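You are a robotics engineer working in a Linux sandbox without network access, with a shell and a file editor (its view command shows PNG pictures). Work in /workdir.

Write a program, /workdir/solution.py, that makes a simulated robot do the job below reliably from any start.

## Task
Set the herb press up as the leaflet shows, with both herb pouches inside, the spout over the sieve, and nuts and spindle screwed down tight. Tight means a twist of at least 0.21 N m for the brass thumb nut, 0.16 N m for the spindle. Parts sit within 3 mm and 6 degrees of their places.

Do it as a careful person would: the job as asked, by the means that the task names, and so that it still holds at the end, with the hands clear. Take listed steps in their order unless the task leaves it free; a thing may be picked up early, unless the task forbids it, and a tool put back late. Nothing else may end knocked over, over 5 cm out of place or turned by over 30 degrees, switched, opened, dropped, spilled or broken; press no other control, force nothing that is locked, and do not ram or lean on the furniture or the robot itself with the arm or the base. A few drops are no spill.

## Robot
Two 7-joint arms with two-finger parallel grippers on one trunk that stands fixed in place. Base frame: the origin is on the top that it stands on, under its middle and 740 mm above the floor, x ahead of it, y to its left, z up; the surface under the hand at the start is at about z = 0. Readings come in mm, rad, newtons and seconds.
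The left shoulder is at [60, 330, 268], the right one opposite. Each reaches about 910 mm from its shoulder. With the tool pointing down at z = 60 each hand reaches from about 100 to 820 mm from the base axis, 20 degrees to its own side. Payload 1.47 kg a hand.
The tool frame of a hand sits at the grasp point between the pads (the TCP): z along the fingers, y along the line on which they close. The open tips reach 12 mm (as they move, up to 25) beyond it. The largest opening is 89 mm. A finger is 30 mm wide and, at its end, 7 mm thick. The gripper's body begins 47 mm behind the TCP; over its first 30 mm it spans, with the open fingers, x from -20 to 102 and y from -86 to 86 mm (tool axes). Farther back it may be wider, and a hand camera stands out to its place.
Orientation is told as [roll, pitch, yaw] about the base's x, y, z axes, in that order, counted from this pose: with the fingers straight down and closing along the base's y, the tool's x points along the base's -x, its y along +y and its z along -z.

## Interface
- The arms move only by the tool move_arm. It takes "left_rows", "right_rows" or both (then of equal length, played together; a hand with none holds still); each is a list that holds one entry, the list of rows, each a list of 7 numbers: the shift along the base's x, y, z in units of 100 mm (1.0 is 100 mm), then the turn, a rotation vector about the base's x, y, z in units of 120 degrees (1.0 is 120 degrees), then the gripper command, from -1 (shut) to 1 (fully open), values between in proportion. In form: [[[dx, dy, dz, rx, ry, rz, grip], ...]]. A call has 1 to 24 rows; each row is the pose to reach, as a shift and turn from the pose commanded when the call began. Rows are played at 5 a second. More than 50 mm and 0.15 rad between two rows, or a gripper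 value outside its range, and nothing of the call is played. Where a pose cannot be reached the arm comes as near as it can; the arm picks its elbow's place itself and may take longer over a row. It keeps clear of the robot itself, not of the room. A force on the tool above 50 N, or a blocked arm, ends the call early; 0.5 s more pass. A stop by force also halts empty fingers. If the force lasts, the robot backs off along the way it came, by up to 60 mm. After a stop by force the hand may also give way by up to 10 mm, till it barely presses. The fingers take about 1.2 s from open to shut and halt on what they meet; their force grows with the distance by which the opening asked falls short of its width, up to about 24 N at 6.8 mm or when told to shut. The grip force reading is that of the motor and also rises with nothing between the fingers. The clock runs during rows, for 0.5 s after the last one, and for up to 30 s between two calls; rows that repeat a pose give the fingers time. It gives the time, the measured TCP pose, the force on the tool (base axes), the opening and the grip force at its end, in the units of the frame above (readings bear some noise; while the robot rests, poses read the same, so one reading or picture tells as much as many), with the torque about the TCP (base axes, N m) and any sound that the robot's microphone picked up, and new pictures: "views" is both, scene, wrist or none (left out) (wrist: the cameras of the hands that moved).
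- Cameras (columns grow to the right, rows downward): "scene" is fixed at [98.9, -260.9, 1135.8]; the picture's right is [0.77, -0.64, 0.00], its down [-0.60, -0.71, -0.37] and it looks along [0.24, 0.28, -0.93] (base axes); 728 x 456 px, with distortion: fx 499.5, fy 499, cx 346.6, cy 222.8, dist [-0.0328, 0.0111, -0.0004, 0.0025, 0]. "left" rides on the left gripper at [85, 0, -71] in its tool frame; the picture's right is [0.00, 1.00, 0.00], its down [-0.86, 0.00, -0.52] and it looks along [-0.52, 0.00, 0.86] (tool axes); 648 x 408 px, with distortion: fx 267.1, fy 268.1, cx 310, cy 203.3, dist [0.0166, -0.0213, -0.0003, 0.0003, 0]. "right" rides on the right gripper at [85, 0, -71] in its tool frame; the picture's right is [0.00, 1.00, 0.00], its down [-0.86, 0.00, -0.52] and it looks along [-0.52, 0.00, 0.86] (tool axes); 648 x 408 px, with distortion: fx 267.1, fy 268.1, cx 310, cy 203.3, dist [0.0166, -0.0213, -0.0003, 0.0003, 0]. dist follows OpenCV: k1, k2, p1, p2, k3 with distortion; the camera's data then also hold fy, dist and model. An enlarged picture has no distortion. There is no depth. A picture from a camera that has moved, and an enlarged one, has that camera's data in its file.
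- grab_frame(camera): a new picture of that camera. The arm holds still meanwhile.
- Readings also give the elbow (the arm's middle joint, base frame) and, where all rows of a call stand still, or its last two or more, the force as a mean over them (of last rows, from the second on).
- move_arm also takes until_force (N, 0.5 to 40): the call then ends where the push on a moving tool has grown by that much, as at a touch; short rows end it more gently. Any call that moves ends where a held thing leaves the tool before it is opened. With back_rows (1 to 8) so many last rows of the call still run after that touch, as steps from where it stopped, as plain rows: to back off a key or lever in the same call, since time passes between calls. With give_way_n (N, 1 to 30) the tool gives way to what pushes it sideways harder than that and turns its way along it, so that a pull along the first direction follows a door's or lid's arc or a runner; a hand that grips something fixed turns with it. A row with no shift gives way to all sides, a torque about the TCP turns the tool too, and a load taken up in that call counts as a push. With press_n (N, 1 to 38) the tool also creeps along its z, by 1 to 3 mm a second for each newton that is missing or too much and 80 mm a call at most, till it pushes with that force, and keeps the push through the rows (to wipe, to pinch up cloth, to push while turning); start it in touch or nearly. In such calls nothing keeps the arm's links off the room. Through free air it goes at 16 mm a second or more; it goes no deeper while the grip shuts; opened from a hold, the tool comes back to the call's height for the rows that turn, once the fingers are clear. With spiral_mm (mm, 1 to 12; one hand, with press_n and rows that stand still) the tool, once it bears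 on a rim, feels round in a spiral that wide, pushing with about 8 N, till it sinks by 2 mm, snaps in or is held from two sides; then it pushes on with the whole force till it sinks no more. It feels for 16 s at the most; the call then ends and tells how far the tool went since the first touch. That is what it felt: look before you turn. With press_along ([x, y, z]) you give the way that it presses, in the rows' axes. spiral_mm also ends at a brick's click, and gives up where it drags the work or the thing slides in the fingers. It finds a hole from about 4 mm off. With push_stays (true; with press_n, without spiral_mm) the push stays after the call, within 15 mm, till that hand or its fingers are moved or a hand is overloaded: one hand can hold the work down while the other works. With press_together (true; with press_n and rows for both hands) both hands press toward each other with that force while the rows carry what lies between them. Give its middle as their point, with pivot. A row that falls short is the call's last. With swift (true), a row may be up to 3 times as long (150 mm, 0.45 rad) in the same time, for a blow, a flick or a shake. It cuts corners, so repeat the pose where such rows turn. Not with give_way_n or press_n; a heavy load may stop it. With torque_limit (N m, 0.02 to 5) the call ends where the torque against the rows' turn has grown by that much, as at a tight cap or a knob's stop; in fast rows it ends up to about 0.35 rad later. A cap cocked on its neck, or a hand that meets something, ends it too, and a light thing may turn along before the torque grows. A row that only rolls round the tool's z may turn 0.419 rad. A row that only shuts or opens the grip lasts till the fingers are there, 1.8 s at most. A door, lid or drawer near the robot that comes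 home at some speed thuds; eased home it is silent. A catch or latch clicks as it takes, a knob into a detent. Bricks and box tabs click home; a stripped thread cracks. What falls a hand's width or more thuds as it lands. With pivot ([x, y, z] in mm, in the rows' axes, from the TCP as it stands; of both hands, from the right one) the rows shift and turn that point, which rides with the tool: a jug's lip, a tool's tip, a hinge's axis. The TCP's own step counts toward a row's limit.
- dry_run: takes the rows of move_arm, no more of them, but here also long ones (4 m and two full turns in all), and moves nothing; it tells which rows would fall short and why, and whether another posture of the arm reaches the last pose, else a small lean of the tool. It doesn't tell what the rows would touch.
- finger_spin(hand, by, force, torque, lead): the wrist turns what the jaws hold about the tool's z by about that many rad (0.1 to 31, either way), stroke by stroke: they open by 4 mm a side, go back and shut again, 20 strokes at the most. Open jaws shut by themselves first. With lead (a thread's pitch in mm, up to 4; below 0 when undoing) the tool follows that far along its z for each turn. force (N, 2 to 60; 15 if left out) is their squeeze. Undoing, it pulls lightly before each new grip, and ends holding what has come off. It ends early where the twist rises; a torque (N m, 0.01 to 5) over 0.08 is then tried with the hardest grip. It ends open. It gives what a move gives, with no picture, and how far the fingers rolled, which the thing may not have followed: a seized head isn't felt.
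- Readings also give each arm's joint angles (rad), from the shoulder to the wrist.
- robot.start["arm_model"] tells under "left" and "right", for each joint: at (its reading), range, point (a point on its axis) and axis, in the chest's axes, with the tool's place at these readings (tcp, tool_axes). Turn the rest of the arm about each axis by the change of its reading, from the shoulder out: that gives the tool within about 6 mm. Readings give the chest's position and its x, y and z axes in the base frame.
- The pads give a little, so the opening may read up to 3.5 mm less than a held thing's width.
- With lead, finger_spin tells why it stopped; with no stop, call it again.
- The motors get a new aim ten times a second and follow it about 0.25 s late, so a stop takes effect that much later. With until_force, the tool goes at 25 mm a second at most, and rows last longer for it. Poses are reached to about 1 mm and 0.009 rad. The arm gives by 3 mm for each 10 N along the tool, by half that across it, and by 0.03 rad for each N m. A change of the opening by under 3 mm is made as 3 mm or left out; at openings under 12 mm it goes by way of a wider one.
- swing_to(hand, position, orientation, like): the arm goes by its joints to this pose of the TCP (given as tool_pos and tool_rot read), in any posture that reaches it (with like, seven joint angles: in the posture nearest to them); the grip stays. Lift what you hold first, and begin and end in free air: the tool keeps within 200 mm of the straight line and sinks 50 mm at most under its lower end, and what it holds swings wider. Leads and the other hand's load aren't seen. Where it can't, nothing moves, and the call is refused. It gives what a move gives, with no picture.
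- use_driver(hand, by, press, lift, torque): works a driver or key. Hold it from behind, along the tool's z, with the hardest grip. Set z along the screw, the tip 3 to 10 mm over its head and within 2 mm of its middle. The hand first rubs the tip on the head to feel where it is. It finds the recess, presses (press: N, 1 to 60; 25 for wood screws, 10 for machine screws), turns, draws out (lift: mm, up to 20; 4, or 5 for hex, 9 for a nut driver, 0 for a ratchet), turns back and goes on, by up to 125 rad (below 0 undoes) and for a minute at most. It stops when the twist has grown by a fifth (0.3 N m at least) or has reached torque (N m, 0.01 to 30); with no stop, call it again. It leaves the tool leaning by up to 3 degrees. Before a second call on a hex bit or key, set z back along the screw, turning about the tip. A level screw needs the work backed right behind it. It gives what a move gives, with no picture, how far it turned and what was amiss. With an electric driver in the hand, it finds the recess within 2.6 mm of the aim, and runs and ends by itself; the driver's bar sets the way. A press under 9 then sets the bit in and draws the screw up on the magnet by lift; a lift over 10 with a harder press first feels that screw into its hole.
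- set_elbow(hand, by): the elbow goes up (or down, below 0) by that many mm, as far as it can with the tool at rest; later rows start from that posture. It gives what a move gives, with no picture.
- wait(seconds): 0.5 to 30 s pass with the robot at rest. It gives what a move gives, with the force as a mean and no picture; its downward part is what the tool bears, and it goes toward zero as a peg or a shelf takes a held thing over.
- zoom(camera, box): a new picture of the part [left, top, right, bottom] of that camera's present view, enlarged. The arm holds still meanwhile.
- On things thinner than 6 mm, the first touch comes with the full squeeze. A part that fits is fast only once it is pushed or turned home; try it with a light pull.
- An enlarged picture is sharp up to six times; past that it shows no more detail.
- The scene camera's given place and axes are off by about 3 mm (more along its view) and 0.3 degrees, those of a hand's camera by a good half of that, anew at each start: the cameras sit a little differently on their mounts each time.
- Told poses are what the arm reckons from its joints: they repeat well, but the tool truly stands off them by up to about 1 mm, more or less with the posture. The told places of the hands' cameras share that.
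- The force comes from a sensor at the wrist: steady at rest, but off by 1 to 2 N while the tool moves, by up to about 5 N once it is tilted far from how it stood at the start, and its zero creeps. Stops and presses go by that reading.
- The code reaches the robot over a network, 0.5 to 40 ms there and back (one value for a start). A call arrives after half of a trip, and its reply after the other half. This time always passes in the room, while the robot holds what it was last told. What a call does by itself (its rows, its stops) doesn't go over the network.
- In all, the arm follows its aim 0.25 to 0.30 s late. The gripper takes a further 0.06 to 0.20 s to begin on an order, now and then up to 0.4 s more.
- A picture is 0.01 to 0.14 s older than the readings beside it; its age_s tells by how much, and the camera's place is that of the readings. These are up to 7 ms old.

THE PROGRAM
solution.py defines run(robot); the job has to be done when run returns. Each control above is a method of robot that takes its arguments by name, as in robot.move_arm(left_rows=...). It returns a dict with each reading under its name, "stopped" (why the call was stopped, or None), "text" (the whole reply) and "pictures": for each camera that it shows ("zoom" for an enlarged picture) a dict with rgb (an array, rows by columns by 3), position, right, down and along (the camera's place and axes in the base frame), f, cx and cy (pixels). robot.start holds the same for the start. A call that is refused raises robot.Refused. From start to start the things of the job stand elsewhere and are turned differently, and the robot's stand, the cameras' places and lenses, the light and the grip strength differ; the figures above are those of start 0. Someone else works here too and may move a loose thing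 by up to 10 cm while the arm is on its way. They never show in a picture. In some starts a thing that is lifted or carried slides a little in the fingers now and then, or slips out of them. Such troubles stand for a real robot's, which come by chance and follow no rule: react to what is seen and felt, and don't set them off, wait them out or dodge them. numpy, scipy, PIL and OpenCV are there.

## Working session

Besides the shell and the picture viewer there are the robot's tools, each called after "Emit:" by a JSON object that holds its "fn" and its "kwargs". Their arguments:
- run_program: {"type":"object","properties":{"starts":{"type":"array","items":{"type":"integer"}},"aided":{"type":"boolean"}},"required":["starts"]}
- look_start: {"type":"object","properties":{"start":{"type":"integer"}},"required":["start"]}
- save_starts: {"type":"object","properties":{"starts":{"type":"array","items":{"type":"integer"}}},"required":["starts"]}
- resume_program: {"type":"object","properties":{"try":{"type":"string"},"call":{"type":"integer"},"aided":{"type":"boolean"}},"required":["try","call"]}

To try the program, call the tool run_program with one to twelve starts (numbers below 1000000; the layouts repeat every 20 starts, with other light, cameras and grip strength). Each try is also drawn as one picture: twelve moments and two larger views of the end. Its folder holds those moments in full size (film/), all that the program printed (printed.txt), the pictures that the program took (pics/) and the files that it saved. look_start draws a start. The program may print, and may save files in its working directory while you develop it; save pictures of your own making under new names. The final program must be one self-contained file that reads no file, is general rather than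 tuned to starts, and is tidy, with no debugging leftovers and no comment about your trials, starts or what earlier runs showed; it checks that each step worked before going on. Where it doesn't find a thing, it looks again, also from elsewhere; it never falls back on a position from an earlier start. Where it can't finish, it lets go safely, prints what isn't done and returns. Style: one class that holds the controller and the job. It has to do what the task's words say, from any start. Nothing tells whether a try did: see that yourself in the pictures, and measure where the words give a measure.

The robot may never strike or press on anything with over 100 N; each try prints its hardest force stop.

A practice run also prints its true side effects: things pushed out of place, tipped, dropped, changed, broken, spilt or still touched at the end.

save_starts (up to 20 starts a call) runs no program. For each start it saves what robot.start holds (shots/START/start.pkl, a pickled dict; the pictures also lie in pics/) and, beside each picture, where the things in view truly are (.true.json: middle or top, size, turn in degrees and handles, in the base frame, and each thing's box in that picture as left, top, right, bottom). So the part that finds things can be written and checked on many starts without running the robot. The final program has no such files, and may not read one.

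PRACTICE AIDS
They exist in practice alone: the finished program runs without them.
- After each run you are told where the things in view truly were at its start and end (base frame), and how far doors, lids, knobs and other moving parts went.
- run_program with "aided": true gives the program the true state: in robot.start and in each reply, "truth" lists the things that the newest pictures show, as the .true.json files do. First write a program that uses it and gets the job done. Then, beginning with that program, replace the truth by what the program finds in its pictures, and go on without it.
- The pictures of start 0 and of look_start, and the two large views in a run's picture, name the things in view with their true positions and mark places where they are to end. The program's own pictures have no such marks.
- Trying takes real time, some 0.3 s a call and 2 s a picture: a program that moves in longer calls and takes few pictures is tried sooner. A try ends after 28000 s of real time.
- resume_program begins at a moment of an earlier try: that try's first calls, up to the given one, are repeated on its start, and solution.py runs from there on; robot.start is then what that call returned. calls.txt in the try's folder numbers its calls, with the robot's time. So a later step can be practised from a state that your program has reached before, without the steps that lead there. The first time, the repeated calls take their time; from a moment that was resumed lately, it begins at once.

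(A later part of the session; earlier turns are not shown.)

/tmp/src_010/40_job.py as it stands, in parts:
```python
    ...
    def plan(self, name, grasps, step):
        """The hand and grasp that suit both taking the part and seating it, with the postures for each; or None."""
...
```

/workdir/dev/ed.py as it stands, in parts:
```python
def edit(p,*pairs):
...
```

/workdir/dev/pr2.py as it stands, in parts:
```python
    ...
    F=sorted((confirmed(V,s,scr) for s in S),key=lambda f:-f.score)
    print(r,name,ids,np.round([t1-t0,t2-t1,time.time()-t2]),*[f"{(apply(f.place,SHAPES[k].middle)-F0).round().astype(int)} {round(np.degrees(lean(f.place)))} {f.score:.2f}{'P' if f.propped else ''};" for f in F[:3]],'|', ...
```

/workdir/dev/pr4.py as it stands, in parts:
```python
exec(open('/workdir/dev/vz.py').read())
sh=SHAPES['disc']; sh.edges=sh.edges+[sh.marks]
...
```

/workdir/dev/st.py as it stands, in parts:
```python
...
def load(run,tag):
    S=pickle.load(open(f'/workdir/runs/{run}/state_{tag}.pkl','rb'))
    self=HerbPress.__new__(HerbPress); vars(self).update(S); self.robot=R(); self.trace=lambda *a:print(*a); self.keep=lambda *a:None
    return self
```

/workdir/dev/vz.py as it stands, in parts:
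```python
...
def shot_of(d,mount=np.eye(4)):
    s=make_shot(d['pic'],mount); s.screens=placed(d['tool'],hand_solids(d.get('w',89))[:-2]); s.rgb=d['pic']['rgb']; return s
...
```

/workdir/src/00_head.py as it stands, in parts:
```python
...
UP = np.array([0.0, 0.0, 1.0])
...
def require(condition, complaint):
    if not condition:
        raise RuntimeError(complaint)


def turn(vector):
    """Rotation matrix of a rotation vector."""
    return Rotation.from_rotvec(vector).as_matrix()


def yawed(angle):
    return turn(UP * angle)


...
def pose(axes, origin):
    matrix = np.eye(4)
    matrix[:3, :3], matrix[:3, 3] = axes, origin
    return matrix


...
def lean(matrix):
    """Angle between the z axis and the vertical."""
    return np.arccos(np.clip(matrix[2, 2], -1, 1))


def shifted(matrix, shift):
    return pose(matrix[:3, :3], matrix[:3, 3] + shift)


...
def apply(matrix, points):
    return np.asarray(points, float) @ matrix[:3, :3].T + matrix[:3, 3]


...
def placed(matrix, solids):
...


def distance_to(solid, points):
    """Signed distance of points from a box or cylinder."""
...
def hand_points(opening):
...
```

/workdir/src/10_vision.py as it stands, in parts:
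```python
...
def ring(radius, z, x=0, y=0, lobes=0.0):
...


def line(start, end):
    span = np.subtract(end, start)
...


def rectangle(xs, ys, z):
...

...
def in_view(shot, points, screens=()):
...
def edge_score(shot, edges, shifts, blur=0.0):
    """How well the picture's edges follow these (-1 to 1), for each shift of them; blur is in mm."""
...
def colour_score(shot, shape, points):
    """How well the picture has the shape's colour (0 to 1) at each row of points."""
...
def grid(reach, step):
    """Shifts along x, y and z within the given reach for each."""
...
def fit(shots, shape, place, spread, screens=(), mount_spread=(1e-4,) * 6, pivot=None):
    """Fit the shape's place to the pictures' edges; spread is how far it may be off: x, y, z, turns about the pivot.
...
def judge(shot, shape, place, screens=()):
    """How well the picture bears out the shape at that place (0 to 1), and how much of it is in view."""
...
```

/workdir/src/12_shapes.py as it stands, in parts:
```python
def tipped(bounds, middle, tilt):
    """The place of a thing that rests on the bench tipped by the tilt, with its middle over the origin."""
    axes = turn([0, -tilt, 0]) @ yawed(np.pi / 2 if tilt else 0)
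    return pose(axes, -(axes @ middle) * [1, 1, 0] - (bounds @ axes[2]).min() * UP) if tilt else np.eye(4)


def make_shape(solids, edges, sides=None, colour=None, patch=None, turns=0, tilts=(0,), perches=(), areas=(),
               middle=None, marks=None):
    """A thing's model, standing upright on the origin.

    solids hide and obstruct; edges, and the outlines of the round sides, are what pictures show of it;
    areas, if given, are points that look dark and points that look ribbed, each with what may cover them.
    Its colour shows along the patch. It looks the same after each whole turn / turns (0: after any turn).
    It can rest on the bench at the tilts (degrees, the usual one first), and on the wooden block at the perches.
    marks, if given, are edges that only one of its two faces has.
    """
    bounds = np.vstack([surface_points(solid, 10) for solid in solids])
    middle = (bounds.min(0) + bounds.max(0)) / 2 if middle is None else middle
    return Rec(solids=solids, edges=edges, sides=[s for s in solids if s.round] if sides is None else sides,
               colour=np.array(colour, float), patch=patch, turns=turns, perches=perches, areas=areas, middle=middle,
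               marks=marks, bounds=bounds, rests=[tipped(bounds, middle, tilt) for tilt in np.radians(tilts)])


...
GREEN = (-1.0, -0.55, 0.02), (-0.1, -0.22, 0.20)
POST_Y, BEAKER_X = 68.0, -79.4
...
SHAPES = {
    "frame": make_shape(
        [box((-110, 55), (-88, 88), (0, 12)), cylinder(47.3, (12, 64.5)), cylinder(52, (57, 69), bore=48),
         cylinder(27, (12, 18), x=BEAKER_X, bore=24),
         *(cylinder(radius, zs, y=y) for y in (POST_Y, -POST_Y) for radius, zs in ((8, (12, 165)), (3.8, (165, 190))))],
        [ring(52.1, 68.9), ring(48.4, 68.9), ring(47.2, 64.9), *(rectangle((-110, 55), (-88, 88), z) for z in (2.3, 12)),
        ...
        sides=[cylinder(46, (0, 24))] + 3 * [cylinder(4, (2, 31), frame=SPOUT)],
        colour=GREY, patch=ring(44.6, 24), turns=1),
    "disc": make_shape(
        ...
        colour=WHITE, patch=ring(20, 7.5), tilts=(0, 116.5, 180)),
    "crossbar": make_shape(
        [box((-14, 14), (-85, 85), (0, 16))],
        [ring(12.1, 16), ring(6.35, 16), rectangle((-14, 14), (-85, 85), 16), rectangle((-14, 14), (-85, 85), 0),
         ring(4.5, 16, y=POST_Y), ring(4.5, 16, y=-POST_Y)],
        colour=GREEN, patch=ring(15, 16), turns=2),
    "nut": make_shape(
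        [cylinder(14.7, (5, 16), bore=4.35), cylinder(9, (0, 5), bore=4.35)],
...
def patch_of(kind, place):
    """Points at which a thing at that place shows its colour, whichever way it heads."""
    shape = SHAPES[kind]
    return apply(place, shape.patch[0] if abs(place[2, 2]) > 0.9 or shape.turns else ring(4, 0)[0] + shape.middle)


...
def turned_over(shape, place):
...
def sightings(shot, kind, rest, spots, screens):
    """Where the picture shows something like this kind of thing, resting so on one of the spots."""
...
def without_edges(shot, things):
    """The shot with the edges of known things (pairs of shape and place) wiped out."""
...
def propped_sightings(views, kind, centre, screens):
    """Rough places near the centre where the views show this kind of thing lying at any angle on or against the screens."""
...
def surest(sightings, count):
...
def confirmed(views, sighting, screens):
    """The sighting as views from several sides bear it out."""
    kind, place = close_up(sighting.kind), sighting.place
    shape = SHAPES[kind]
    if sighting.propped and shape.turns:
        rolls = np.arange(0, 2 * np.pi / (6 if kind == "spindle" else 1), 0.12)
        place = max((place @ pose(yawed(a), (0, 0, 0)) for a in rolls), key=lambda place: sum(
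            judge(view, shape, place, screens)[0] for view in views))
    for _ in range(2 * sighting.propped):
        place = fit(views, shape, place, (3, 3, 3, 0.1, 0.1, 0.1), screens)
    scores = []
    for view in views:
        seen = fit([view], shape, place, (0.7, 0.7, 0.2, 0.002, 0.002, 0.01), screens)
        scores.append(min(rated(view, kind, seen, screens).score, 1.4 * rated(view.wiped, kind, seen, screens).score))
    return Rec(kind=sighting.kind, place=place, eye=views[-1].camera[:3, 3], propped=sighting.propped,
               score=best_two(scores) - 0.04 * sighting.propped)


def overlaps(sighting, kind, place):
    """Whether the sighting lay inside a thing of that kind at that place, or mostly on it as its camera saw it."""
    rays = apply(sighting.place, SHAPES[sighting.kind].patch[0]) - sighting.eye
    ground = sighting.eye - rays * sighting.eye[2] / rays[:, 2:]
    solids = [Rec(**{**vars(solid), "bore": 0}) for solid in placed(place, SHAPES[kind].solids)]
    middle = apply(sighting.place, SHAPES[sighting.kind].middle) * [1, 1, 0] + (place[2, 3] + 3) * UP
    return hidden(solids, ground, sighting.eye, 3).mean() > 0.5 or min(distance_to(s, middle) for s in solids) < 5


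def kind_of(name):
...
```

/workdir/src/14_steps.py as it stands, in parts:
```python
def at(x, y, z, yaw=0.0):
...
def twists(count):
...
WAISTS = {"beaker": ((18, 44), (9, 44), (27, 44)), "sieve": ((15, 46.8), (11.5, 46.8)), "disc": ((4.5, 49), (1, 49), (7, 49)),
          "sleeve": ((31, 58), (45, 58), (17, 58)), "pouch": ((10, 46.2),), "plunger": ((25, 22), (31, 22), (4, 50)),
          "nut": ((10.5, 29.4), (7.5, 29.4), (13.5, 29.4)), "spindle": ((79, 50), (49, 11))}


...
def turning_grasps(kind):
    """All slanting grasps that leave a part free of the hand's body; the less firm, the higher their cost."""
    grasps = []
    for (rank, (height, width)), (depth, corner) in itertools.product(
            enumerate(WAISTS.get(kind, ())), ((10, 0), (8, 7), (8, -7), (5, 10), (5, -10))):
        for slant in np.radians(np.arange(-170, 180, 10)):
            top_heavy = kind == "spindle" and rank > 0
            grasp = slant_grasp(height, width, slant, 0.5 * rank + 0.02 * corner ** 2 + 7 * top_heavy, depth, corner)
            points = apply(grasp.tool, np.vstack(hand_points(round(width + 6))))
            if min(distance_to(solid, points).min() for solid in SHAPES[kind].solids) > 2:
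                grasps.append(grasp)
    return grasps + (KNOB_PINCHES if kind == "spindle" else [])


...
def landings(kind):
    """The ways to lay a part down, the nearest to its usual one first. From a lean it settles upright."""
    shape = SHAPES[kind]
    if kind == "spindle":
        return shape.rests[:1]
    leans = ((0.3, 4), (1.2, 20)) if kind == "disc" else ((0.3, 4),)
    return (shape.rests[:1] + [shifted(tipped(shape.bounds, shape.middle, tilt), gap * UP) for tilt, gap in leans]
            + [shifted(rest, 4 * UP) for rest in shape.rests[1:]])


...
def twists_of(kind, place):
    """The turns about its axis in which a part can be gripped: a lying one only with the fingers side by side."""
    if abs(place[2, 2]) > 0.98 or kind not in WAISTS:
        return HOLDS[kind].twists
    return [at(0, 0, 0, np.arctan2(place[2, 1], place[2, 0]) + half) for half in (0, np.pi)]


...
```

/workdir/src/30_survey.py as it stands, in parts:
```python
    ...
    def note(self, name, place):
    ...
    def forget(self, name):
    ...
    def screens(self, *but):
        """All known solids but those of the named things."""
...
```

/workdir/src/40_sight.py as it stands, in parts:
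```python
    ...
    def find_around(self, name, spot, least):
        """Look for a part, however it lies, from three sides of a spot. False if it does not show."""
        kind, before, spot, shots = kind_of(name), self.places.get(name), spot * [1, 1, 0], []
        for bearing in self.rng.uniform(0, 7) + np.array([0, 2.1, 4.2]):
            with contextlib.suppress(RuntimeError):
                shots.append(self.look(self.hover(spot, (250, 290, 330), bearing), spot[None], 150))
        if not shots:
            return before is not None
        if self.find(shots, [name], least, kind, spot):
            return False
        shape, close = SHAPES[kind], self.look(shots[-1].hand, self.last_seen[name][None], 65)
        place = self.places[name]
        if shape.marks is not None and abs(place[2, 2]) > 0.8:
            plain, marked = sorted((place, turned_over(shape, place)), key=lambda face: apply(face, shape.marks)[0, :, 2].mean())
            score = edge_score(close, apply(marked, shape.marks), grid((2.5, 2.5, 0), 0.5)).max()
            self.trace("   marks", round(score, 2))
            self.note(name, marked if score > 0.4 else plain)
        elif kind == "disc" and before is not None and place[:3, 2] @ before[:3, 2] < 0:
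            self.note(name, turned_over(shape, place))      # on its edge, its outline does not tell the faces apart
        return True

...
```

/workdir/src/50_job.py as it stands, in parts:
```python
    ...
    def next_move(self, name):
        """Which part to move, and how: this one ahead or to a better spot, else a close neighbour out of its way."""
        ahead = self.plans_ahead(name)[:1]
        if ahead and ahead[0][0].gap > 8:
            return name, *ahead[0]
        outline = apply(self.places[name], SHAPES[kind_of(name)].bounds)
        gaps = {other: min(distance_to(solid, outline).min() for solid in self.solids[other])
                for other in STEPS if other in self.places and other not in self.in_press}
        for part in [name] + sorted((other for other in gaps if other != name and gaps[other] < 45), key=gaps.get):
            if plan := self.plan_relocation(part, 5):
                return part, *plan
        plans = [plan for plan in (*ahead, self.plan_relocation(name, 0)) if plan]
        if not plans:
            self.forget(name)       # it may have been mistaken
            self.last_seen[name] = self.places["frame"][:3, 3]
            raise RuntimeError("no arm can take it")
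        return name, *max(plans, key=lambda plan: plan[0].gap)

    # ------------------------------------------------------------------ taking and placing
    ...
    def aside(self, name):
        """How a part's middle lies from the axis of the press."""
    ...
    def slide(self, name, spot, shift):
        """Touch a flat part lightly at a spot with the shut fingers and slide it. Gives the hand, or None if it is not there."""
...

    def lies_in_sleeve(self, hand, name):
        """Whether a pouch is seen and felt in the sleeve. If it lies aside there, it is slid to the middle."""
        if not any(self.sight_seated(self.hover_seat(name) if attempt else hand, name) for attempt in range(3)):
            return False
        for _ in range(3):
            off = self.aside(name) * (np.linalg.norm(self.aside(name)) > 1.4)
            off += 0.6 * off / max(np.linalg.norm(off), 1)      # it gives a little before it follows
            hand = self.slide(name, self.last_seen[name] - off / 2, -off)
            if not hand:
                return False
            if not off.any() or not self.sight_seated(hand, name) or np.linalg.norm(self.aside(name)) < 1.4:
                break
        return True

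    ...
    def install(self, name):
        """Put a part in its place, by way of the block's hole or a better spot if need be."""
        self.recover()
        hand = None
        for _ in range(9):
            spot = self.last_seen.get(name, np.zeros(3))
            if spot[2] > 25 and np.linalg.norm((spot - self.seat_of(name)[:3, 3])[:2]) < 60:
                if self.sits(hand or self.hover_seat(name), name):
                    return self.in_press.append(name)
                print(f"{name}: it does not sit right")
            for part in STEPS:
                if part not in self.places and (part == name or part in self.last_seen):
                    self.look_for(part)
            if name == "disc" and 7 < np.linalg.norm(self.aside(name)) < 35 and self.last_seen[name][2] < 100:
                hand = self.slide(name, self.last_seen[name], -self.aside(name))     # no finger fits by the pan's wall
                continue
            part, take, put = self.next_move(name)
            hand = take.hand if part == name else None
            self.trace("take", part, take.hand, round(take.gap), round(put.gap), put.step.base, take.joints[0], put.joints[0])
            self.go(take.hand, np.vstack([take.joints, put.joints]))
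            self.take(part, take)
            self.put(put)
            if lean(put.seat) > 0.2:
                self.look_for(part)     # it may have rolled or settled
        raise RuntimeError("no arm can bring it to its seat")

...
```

View /workdir/dev/a.png

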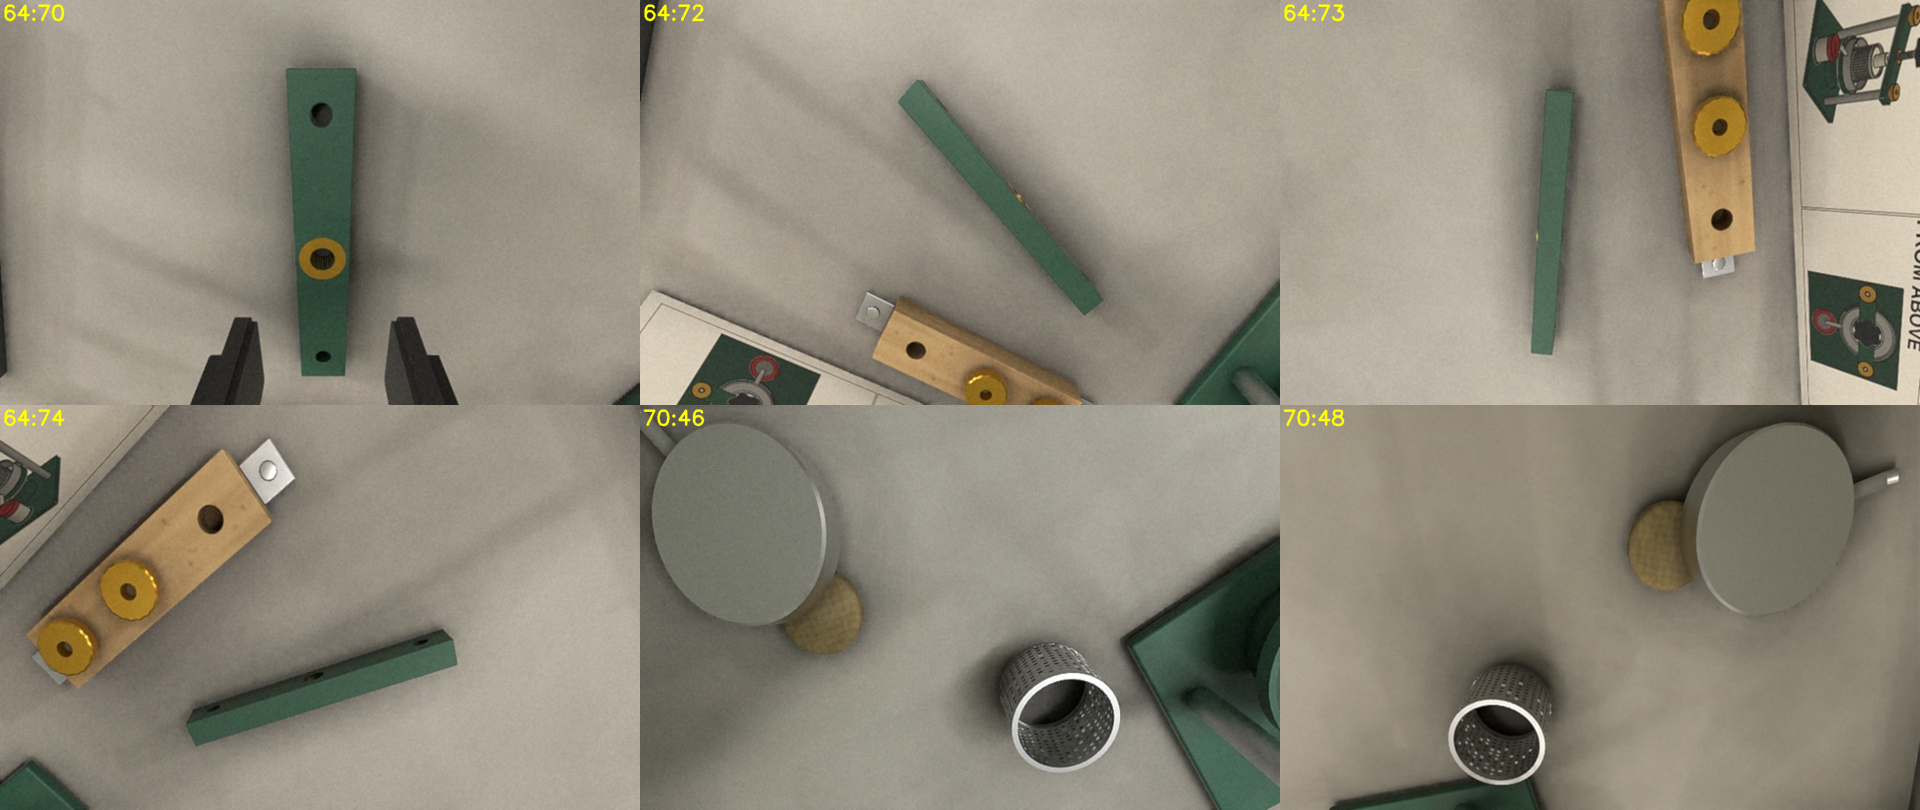

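```bash
cd /workdir; cat > /tmp/e1.py <<'EOF'
exec(open('/workdir/dev/ed.py').read())
edit('src/12_shapes.py',
('''def tipped(bounds, middle, tilt):
    """The place of a thing that rests on the bench tipped by the tilt, with its middle over the origin."""
    axes = turn([0, -tilt, 0]) @ yawed(np.pi / 2 if tilt else 0)
''','''def tipped(bounds, middle, tilt, roll=0.0):
    """The place of a thing that rests on the bench, rolled and then tipped by the tilt, with its middle over the origin."""
    axes = turn([0, -tilt, 0]) @ yawed(roll)
'''),
('''    return Rec(solids=solids, edges=edges, sides=[s''','''    rests = [tipped(bounds, middle, tilt, np.pi / 2 * (turns < 2)) for tilt in np.radians(tilts)]
    return Rec(solids=solids, edges=edges, sides=[s'''),
('''bounds=bounds, rests=[tipped(bounds, middle, tilt) for tilt in np.radians(tilts)])''','''bounds=bounds, rests=rests)'''),
('''patch=ring(44.6, 24), turns=1),''','''patch=ring(44.6, 24), turns=1, tilts=(0, 180), marks=ring(43.3, 24)),'''),
('''        [ring(12.1, 16), ring(6.35, 16), rectangle((-14, 14), (-85, 85), 16), rectangle((-14, 14), (-85, 85), 0),
         ring(4.5, 16, y=POST_Y), ring(4.5, 16, y=-POST_Y)],
        colour=GREEN, patch=ring(15, 16), turns=2),
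''','''        [ring(12.1, 16), *(ring(radius, z, y=y) for radius, y in ((6.35, 0), (4.5, POST_Y), (4.5, -POST_Y)) for z in (0, 16)),
         *(rectangle((-14, 14), (-85, 85), z) for z in (0, 16)),
         *(line((x, y, 0), (x, y, 16)) for x in (-14, 14) for y in (-85, 85))],
        colour=GREEN, patch=ring(15, 16), turns=2, tilts=(0, 90, 180)),
'''),
('''abs(place[2, 2]) > 0.9 or shape.turns else''','''abs(place[2, 2]) > 0.9 or kind == "spindle" else'''),
('''    if sighting.propped and shape.turns:
        rolls = np.arange(0, 2 * np.pi / (6 if kind == "spindle" else 1), 0.12)
        place = max((place @ pose(yawed(a), (0, 0, 0)) for a in rolls), key=lambda place: sum(
            judge(view, shape, place, screens)[0] for view in views))
    for _ in range(2 * sighting.propped):
        place = fit(views, shape, place, (3, 3, 3, 0.1, 0.1, 0.1), screens)
''','''    for again in (True, False) if sighting.propped else ():
        place = fit(views, shape, place, (3, 3, 3, 0.1, 0.1, 0.1), screens)
        if again and shape.turns == 1:
            rolls = np.arange(0, 2 * np.pi / (6 if kind == "spindle" else 1), 0.09)
            place = max((place @ pose(yawed(a), (0, 0, 0)) for a in rolls),
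                        key=lambda place: sum(judge(view, shape, place, screens)[0] for view in views))
'''),
('''def overlaps(''','''def collar_shows(views, place):
    """How well the views bear out the brass collar on the top of a crossbar that lies so; below 0 if it is missing."""
    points, score = apply(place, ring(9.3, 17)[0]), 0.0
    for view in views:
        if in_view(view, points, placed(place, SHAPES["crossbar"].solids)).all():
            facing = (view.camera - place)[:3, 3] @ place[:3, 2]
            score += facing * (colour_score(view, SHAPES["nut"], points[None] - place[:3, 2])[0] - 0.3)
    return score


def overlaps('''))
edit('src/14_steps.py',
('''          "nut": ((10.5, 29.4), (7.5, 29.4), (13.5, 29.4)), "spindle": ((79, 50), (49, 11))}
''','''          "nut": ((10.5, 29.4), (7.5, 29.4), (13.5, 29.4)), "spindle": ((79, 50), (49, 11)),
          "pan": ((5.8, 8),), "crossbar": ((8, 28),)}

# The pan is turned over by its spout and the crossbar by one end, not about their own axes.
HANDLES = {"pan": [at(67.6, 0, 0, yaw) for yaw in (0, np.pi)], "crossbar": [at(0, 45, 0, yaw) for yaw in (np.pi / 2, -np.pi / 2)]}
'''),
('''    for (rank, (height, width)), (depth, corner) in itertools.product(
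            enumerate(WAISTS.get(kind, ())), ((10, 0), (8, 7), (8, -7), (5, 10), (5, -10))):''',
'''    for (rank, (height, width)), (depth, corner), handle in itertools.product(
            enumerate(WAISTS[kind]), ((10, 0), (8, 7), (8, -7), (5, 10), (5, -10)), HANDLES.get(kind, [np.eye(4)])):'''),
('''            points = apply(grasp.tool, np.vstack(hand_points(round(width + 6))))''','''            grasp.tool = handle @ grasp.tool
            points = apply(grasp.tool, np.vstack(hand_points(round(width + 6))))'''),
('''    leans = ((0.3, 4), (1.2, 20)) if kind == "disc" else ((0.3, 4),)
    return (shape.rests[:1] + [shifted(tipped(shape.bounds, shape.middle, tilt), gap * UP) for tilt, gap in leans]
            + [shifted(rest, 4 * UP) for rest in shape.rests[1:]])
''','''    leans = [(0.3, 4)] + ([(0.8, 1), (1.0, 1), (1.15, 1)] if kind in HANDLES else [(1.2, 20)] if kind == "disc" else [])
    roll = 0 if kind == "pan" else np.pi / 2
    return (shape.rests[:1] + [shifted(tipped(shape.bounds, shape.middle, tilt, roll), gap * UP) for tilt, gap in leans]
            + [shifted(rest, 4 * UP) for rest in shape.rests[1:] if kind not in HANDLES])
'''),
('''or kind not in WAISTS:''','''or kind in HANDLES:'''))
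edit('src/40_sight.py',
('''        if shape.marks is not None and abs(place[2, 2]) > 0.8:
''','''        if kind == "crossbar":
            self.note(name, max((place, turned_over(shape, place)), key=lambda face: collar_shows(shots, face)))
            self.trace("   collar", [round(collar_shows(shots, face)) for face in (place, turned_over(shape, place))], self.places[name][:3, 2])
        elif shape.marks is not None and abs(place[2, 2]) > 0.8:
'''))
edit('src/50_job.py',
('''        if not plans:
            self.forget(name)       # it may have been mistaken
            self.last_seen[name] = self.places["frame"][:3, 3]
            raise RuntimeError("no arm can take it")
        return name, *max(plans, key=lambda plan: plan[0].gap)
''','''        return (name, *max(plans, key=lambda plan: plan[0].gap)) if plans else None
'''),
('''            if name == "disc" and 7 < np.linalg.norm(self.aside(name)) < 35 and self.last_seen[name][2] < 100:
                hand = self.slide(name, self.last_seen[name], -self.aside(name))     # no finger fits by the pan's wall
                continue
            part, take, put = self.next_move(name)
''','''            move = self.next_move(name) if self.needed_shove(name) is None else None
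            if not move:
                hand = self.shove(name)
                continue
            part, take, put = move
'''),
('''    def lies_in_sleeve(''','''    def needed_shove(self, name):
        """The shift that brings the disc from the pan's wall to its middle, or topples the crossbar from its side."""
        if name == "disc" and 7 < np.linalg.norm(self.aside(name)) < 35 and self.last_seen[name][2] < 100:
            return -self.aside(name)
        if name == "crossbar" and abs(self.places[name][2, 2]) < 0.5:
            return self.places[name][:3, 2] * [-28, -28, 0]
        return None

    def shove(self, name):
        """Slide a part that no grasp suits, into the open unless it needs otherwise. It then has to be found anew."""
        spot, shift = self.last_seen[name], self.needed_shove(name)
        try:
            if shift is None:
                require(spot[2] < 60, "no arm can take it")
                shifts = np.array([twist[0, :3] for twist in twists(16)]) * 45
                room = [np.min([distance_to(solid, spot + share * shifts) for solid in self.screens(name)], axis=0)
                        for share in (0.3, 1)]
                shift = shifts[np.sum(room, axis=0).argmax()]
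            self.trace("shove", name, spot, shift)
            return self.slide(name, spot, shift)
        finally:
            self.forget(name)

    def lies_in_sleeve('''))
EOF
python /tmp/e1.py; ./build.sh t_job; cat > dev/pr5.py <<'EOF'
exec(open('/workdir/dev/vz.py').read())
C=[('64','crossbar',(72,73,74)),('70','pan',(46,47,48)),('64','pan',(32,33,34)),('64','crossbar',(83,84,85)),('71','pan',None),('65','pan',None)]
for r,name,ids in C[int(sys.argv[1])::2]:
    K=pickle.load(open(f'/workdir/runs/027_start{r}/kept.pkl','rb')); ids=ids or range(len(K)-3,len(K))
    ds=[K[i] for i in ids]; del K; V=[shot_of(d,d['mount']) for d in ds]; d=ds[-1]; k=kind_of(name)
    P={n:p for n,p in d['places'].items() if n!=name}; things=[(SHAPES[kind_of(n)],p) for n,p in P.items()]; scr=[x for sh,p in things for x in placed(p,sh.solids)]
    t0=time.time(); F0=P['frame'][:3,3]; T=[t for dd in ds for t in dd['truth'] if k.replace('nut','thumb') in t['name']][:1]
    c=np.array(T[0]['centre'])*[1,1,0]+[20,10,0]
    for v in V: v.wiped=without_edges(v,things)
    bench=grid((380,720,0),3)+[380,40,0]
    for s in scr: bench=bench[distance_to(s,bench+5*UP)>7]
    S=surest([s for rest in SHAPES[k].rests for v in V for s in sightings(v,k,rest,bench,scr)],10); t1=time.time()
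    if k!='crossbar': S+=propped_sightings(V,k,c,scr)
    t2=time.time(); F=surest([confirmed(V,s,scr) for s in S],4)
    print(r,name,np.round([t1-t0,t2-t1,time.time()-t2]),*[f"{(apply(f.place,SHAPES[k].middle)-F0).round().astype(int)} {round(np.degrees(lean(f.place)))} {f.score:.2f}{'P' if f.propped else ''};" for f in F],'|',*[f"{(t['centre']-F0).round().astype(int)} {t['tilt']}" for t in T])
    sh=SHAPES[k]; pl=F[0].place
    if k=='crossbar': print('   ',[(collar_shows(V,f),f[:3,2]) for f in (pl,turned_over(sh,pl))])
    else: print('   marks',[round(edge_score(v,apply(pl if pl[2,2]>0 else turned_over(sh,pl),sh.marks),grid((2.5,2.5,0),.5)).max(),2) for v in V])
EOF
time dev/both.sh pr5.py 0 1
```

```text
64 crossbar [3. 0. 1.] [ -23 -280   14] 90 0.79; [ -22 -280   14] 90 0.79; [ -22 -280   14] 90 0.78; [ -22 -279   14] 90 0.78; | [ -22 -280   14] 90
    [(np.float64(-43.31699368623216), array([ 0.95, -0.32,  0.  ])), (np.float64(-11.603919243160501), array([-0.95,  0.32, -0.  ]))]
64 pan [ 2.  2. 28.] [-92 266  12] 0 0.80; [-92 266  12] 0 0.78; [-92 266  12] 0 0.75; [-92 246  12] 180 0.63; | [-91 266  12] 0
   marks [np.float64(0.81), np.float64(0.65), np.float64(0.82)]
71 pan [ 2. 35. 30.] [-36 -17  82] 1 0.77P; [-34 -13  84] 179 0.50P; [-15 -28  86] 164 0.48P; [-38 -15  84] 165 0.48P; | [-37 -17  82] 0
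   marks [np.float64(0.51), np.float64(0.74), np.float64(0.68)]
70 pan [ 2.  9. 28.] [252 227  12] 0 0.35; [249 225  12] 0 0.34; [244 212  12] 180 0.33; [247 235  48] 148 0.30P; | [248 224  19] 166
   marks [np.float64(0.37), np.float64(0.11), np.float64(0.3)]
64 crossbar [3. 0. 1.] [ -22 -279   14] 90 0.78; [ -22 -279   14] 90 0.78; [ -22 -280   14] 90 0.78; [ -22 -280   14] 90 0.78; | [ -22 -280   14] 90
    [(np.float64(-37.51836732680599), array([ 0.95, -0.32,  0.  ])), (np.float64(-20.040986070108794), array([-0.95,  0.32, -0.  ]))]
65 pan [ 2. 28. 30.] [ 2 -5 80] 4 0.66P; [ 2 -5 78] 175 0.56P; [ 0 -3 90] 11 0.48P; [ 7 -4 85] 160 0.47P; | [ 1 -5 81] 4
   marks [np.float64(0.66), np.float64(0.73), np.float64(0.72)]
real	1m44.769s
user	3m26.913s
sys	0m0.685s
```

```bash
cd /workdir && wc -l src/*.py && ls dev && ls runs | tail -15
```

```text
   149 src/00_head.py
   225 src/10_vision.py
   293 src/12_shapes.py
   149 src/14_steps.py
   336 src/20_arm.py
   172 src/30_survey.py
   185 src/40_sight.py
   501 src/50_job.py
  2010 total
a.png
an1.py
an10.py
an11.py
an12.py
an13.py
an14.py
an15.py
an16.py
an17.py
an18.py
an19.py
an2.py
an20.py
an21.py
an22.py
an23.py
an24.py
an25.py
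an26.py
an27.py
an28.py
an29.py
an3.py
an30.py
an31.py
an32.py
an33.py
an34.py
an35.py
an36.py
an4.py
an5.py
an6.py
an7.py
an8.py
an9.py
b.png
base0.py
both.sh
c.png
callno.py
d.png
data.py
ed.py
errs.sh
ev_survey.py
fake.py
fr_set.py
frs
geo.py
geo1.py
geo2.py
geo3.py
geo4.py
geo5.py
geo6.py
geo7.py
geo8.py
lay.py
lg.sh
lint.py
ly_ev.py
ly_set.py
lying.pkl
ml.pkl
mont.py
mr.pkl
multi.py
ovl.py
places0.pkl
places1.pkl
places11.pkl
places12.pkl
places16.pkl
places17.pkl
places2.pkl
places3.pkl
places4.pkl
places6.pkl
places8.pkl
places9.pkl
po.pkl
po_set.py
pouch.pkl
pr.pkl
pr1.py
pr2.py
pr3.py
pr4.py
pr5.py
pr_set.py
refine.py
room.py
sc0.png
sc12.png
sc16.png
sc4.png
sc8.png
se_024.pkl
se_026.pkl
se_ev.py
se_set.py
show.py
sp1.py
sp2.py
sp3.py
sp4.py
sp5.py
spin.pkl
spin_set.py
st.py
t_bias.py
t_drop.py
t_flip.py
t_job.py
t_nudge.py
t_plan.py
t_pouch.py
t_right.py
t_survey.py
t_tip.py
t_x.py
tail_common.py
tri.py
vz.py
026_start61
026_start62
026_start63
027_start64
027_start65
027_start66
027_start67
027_start68
027_start69
027_start70
027_start71
027_start72
027_start73
027_start74
027_start75
```

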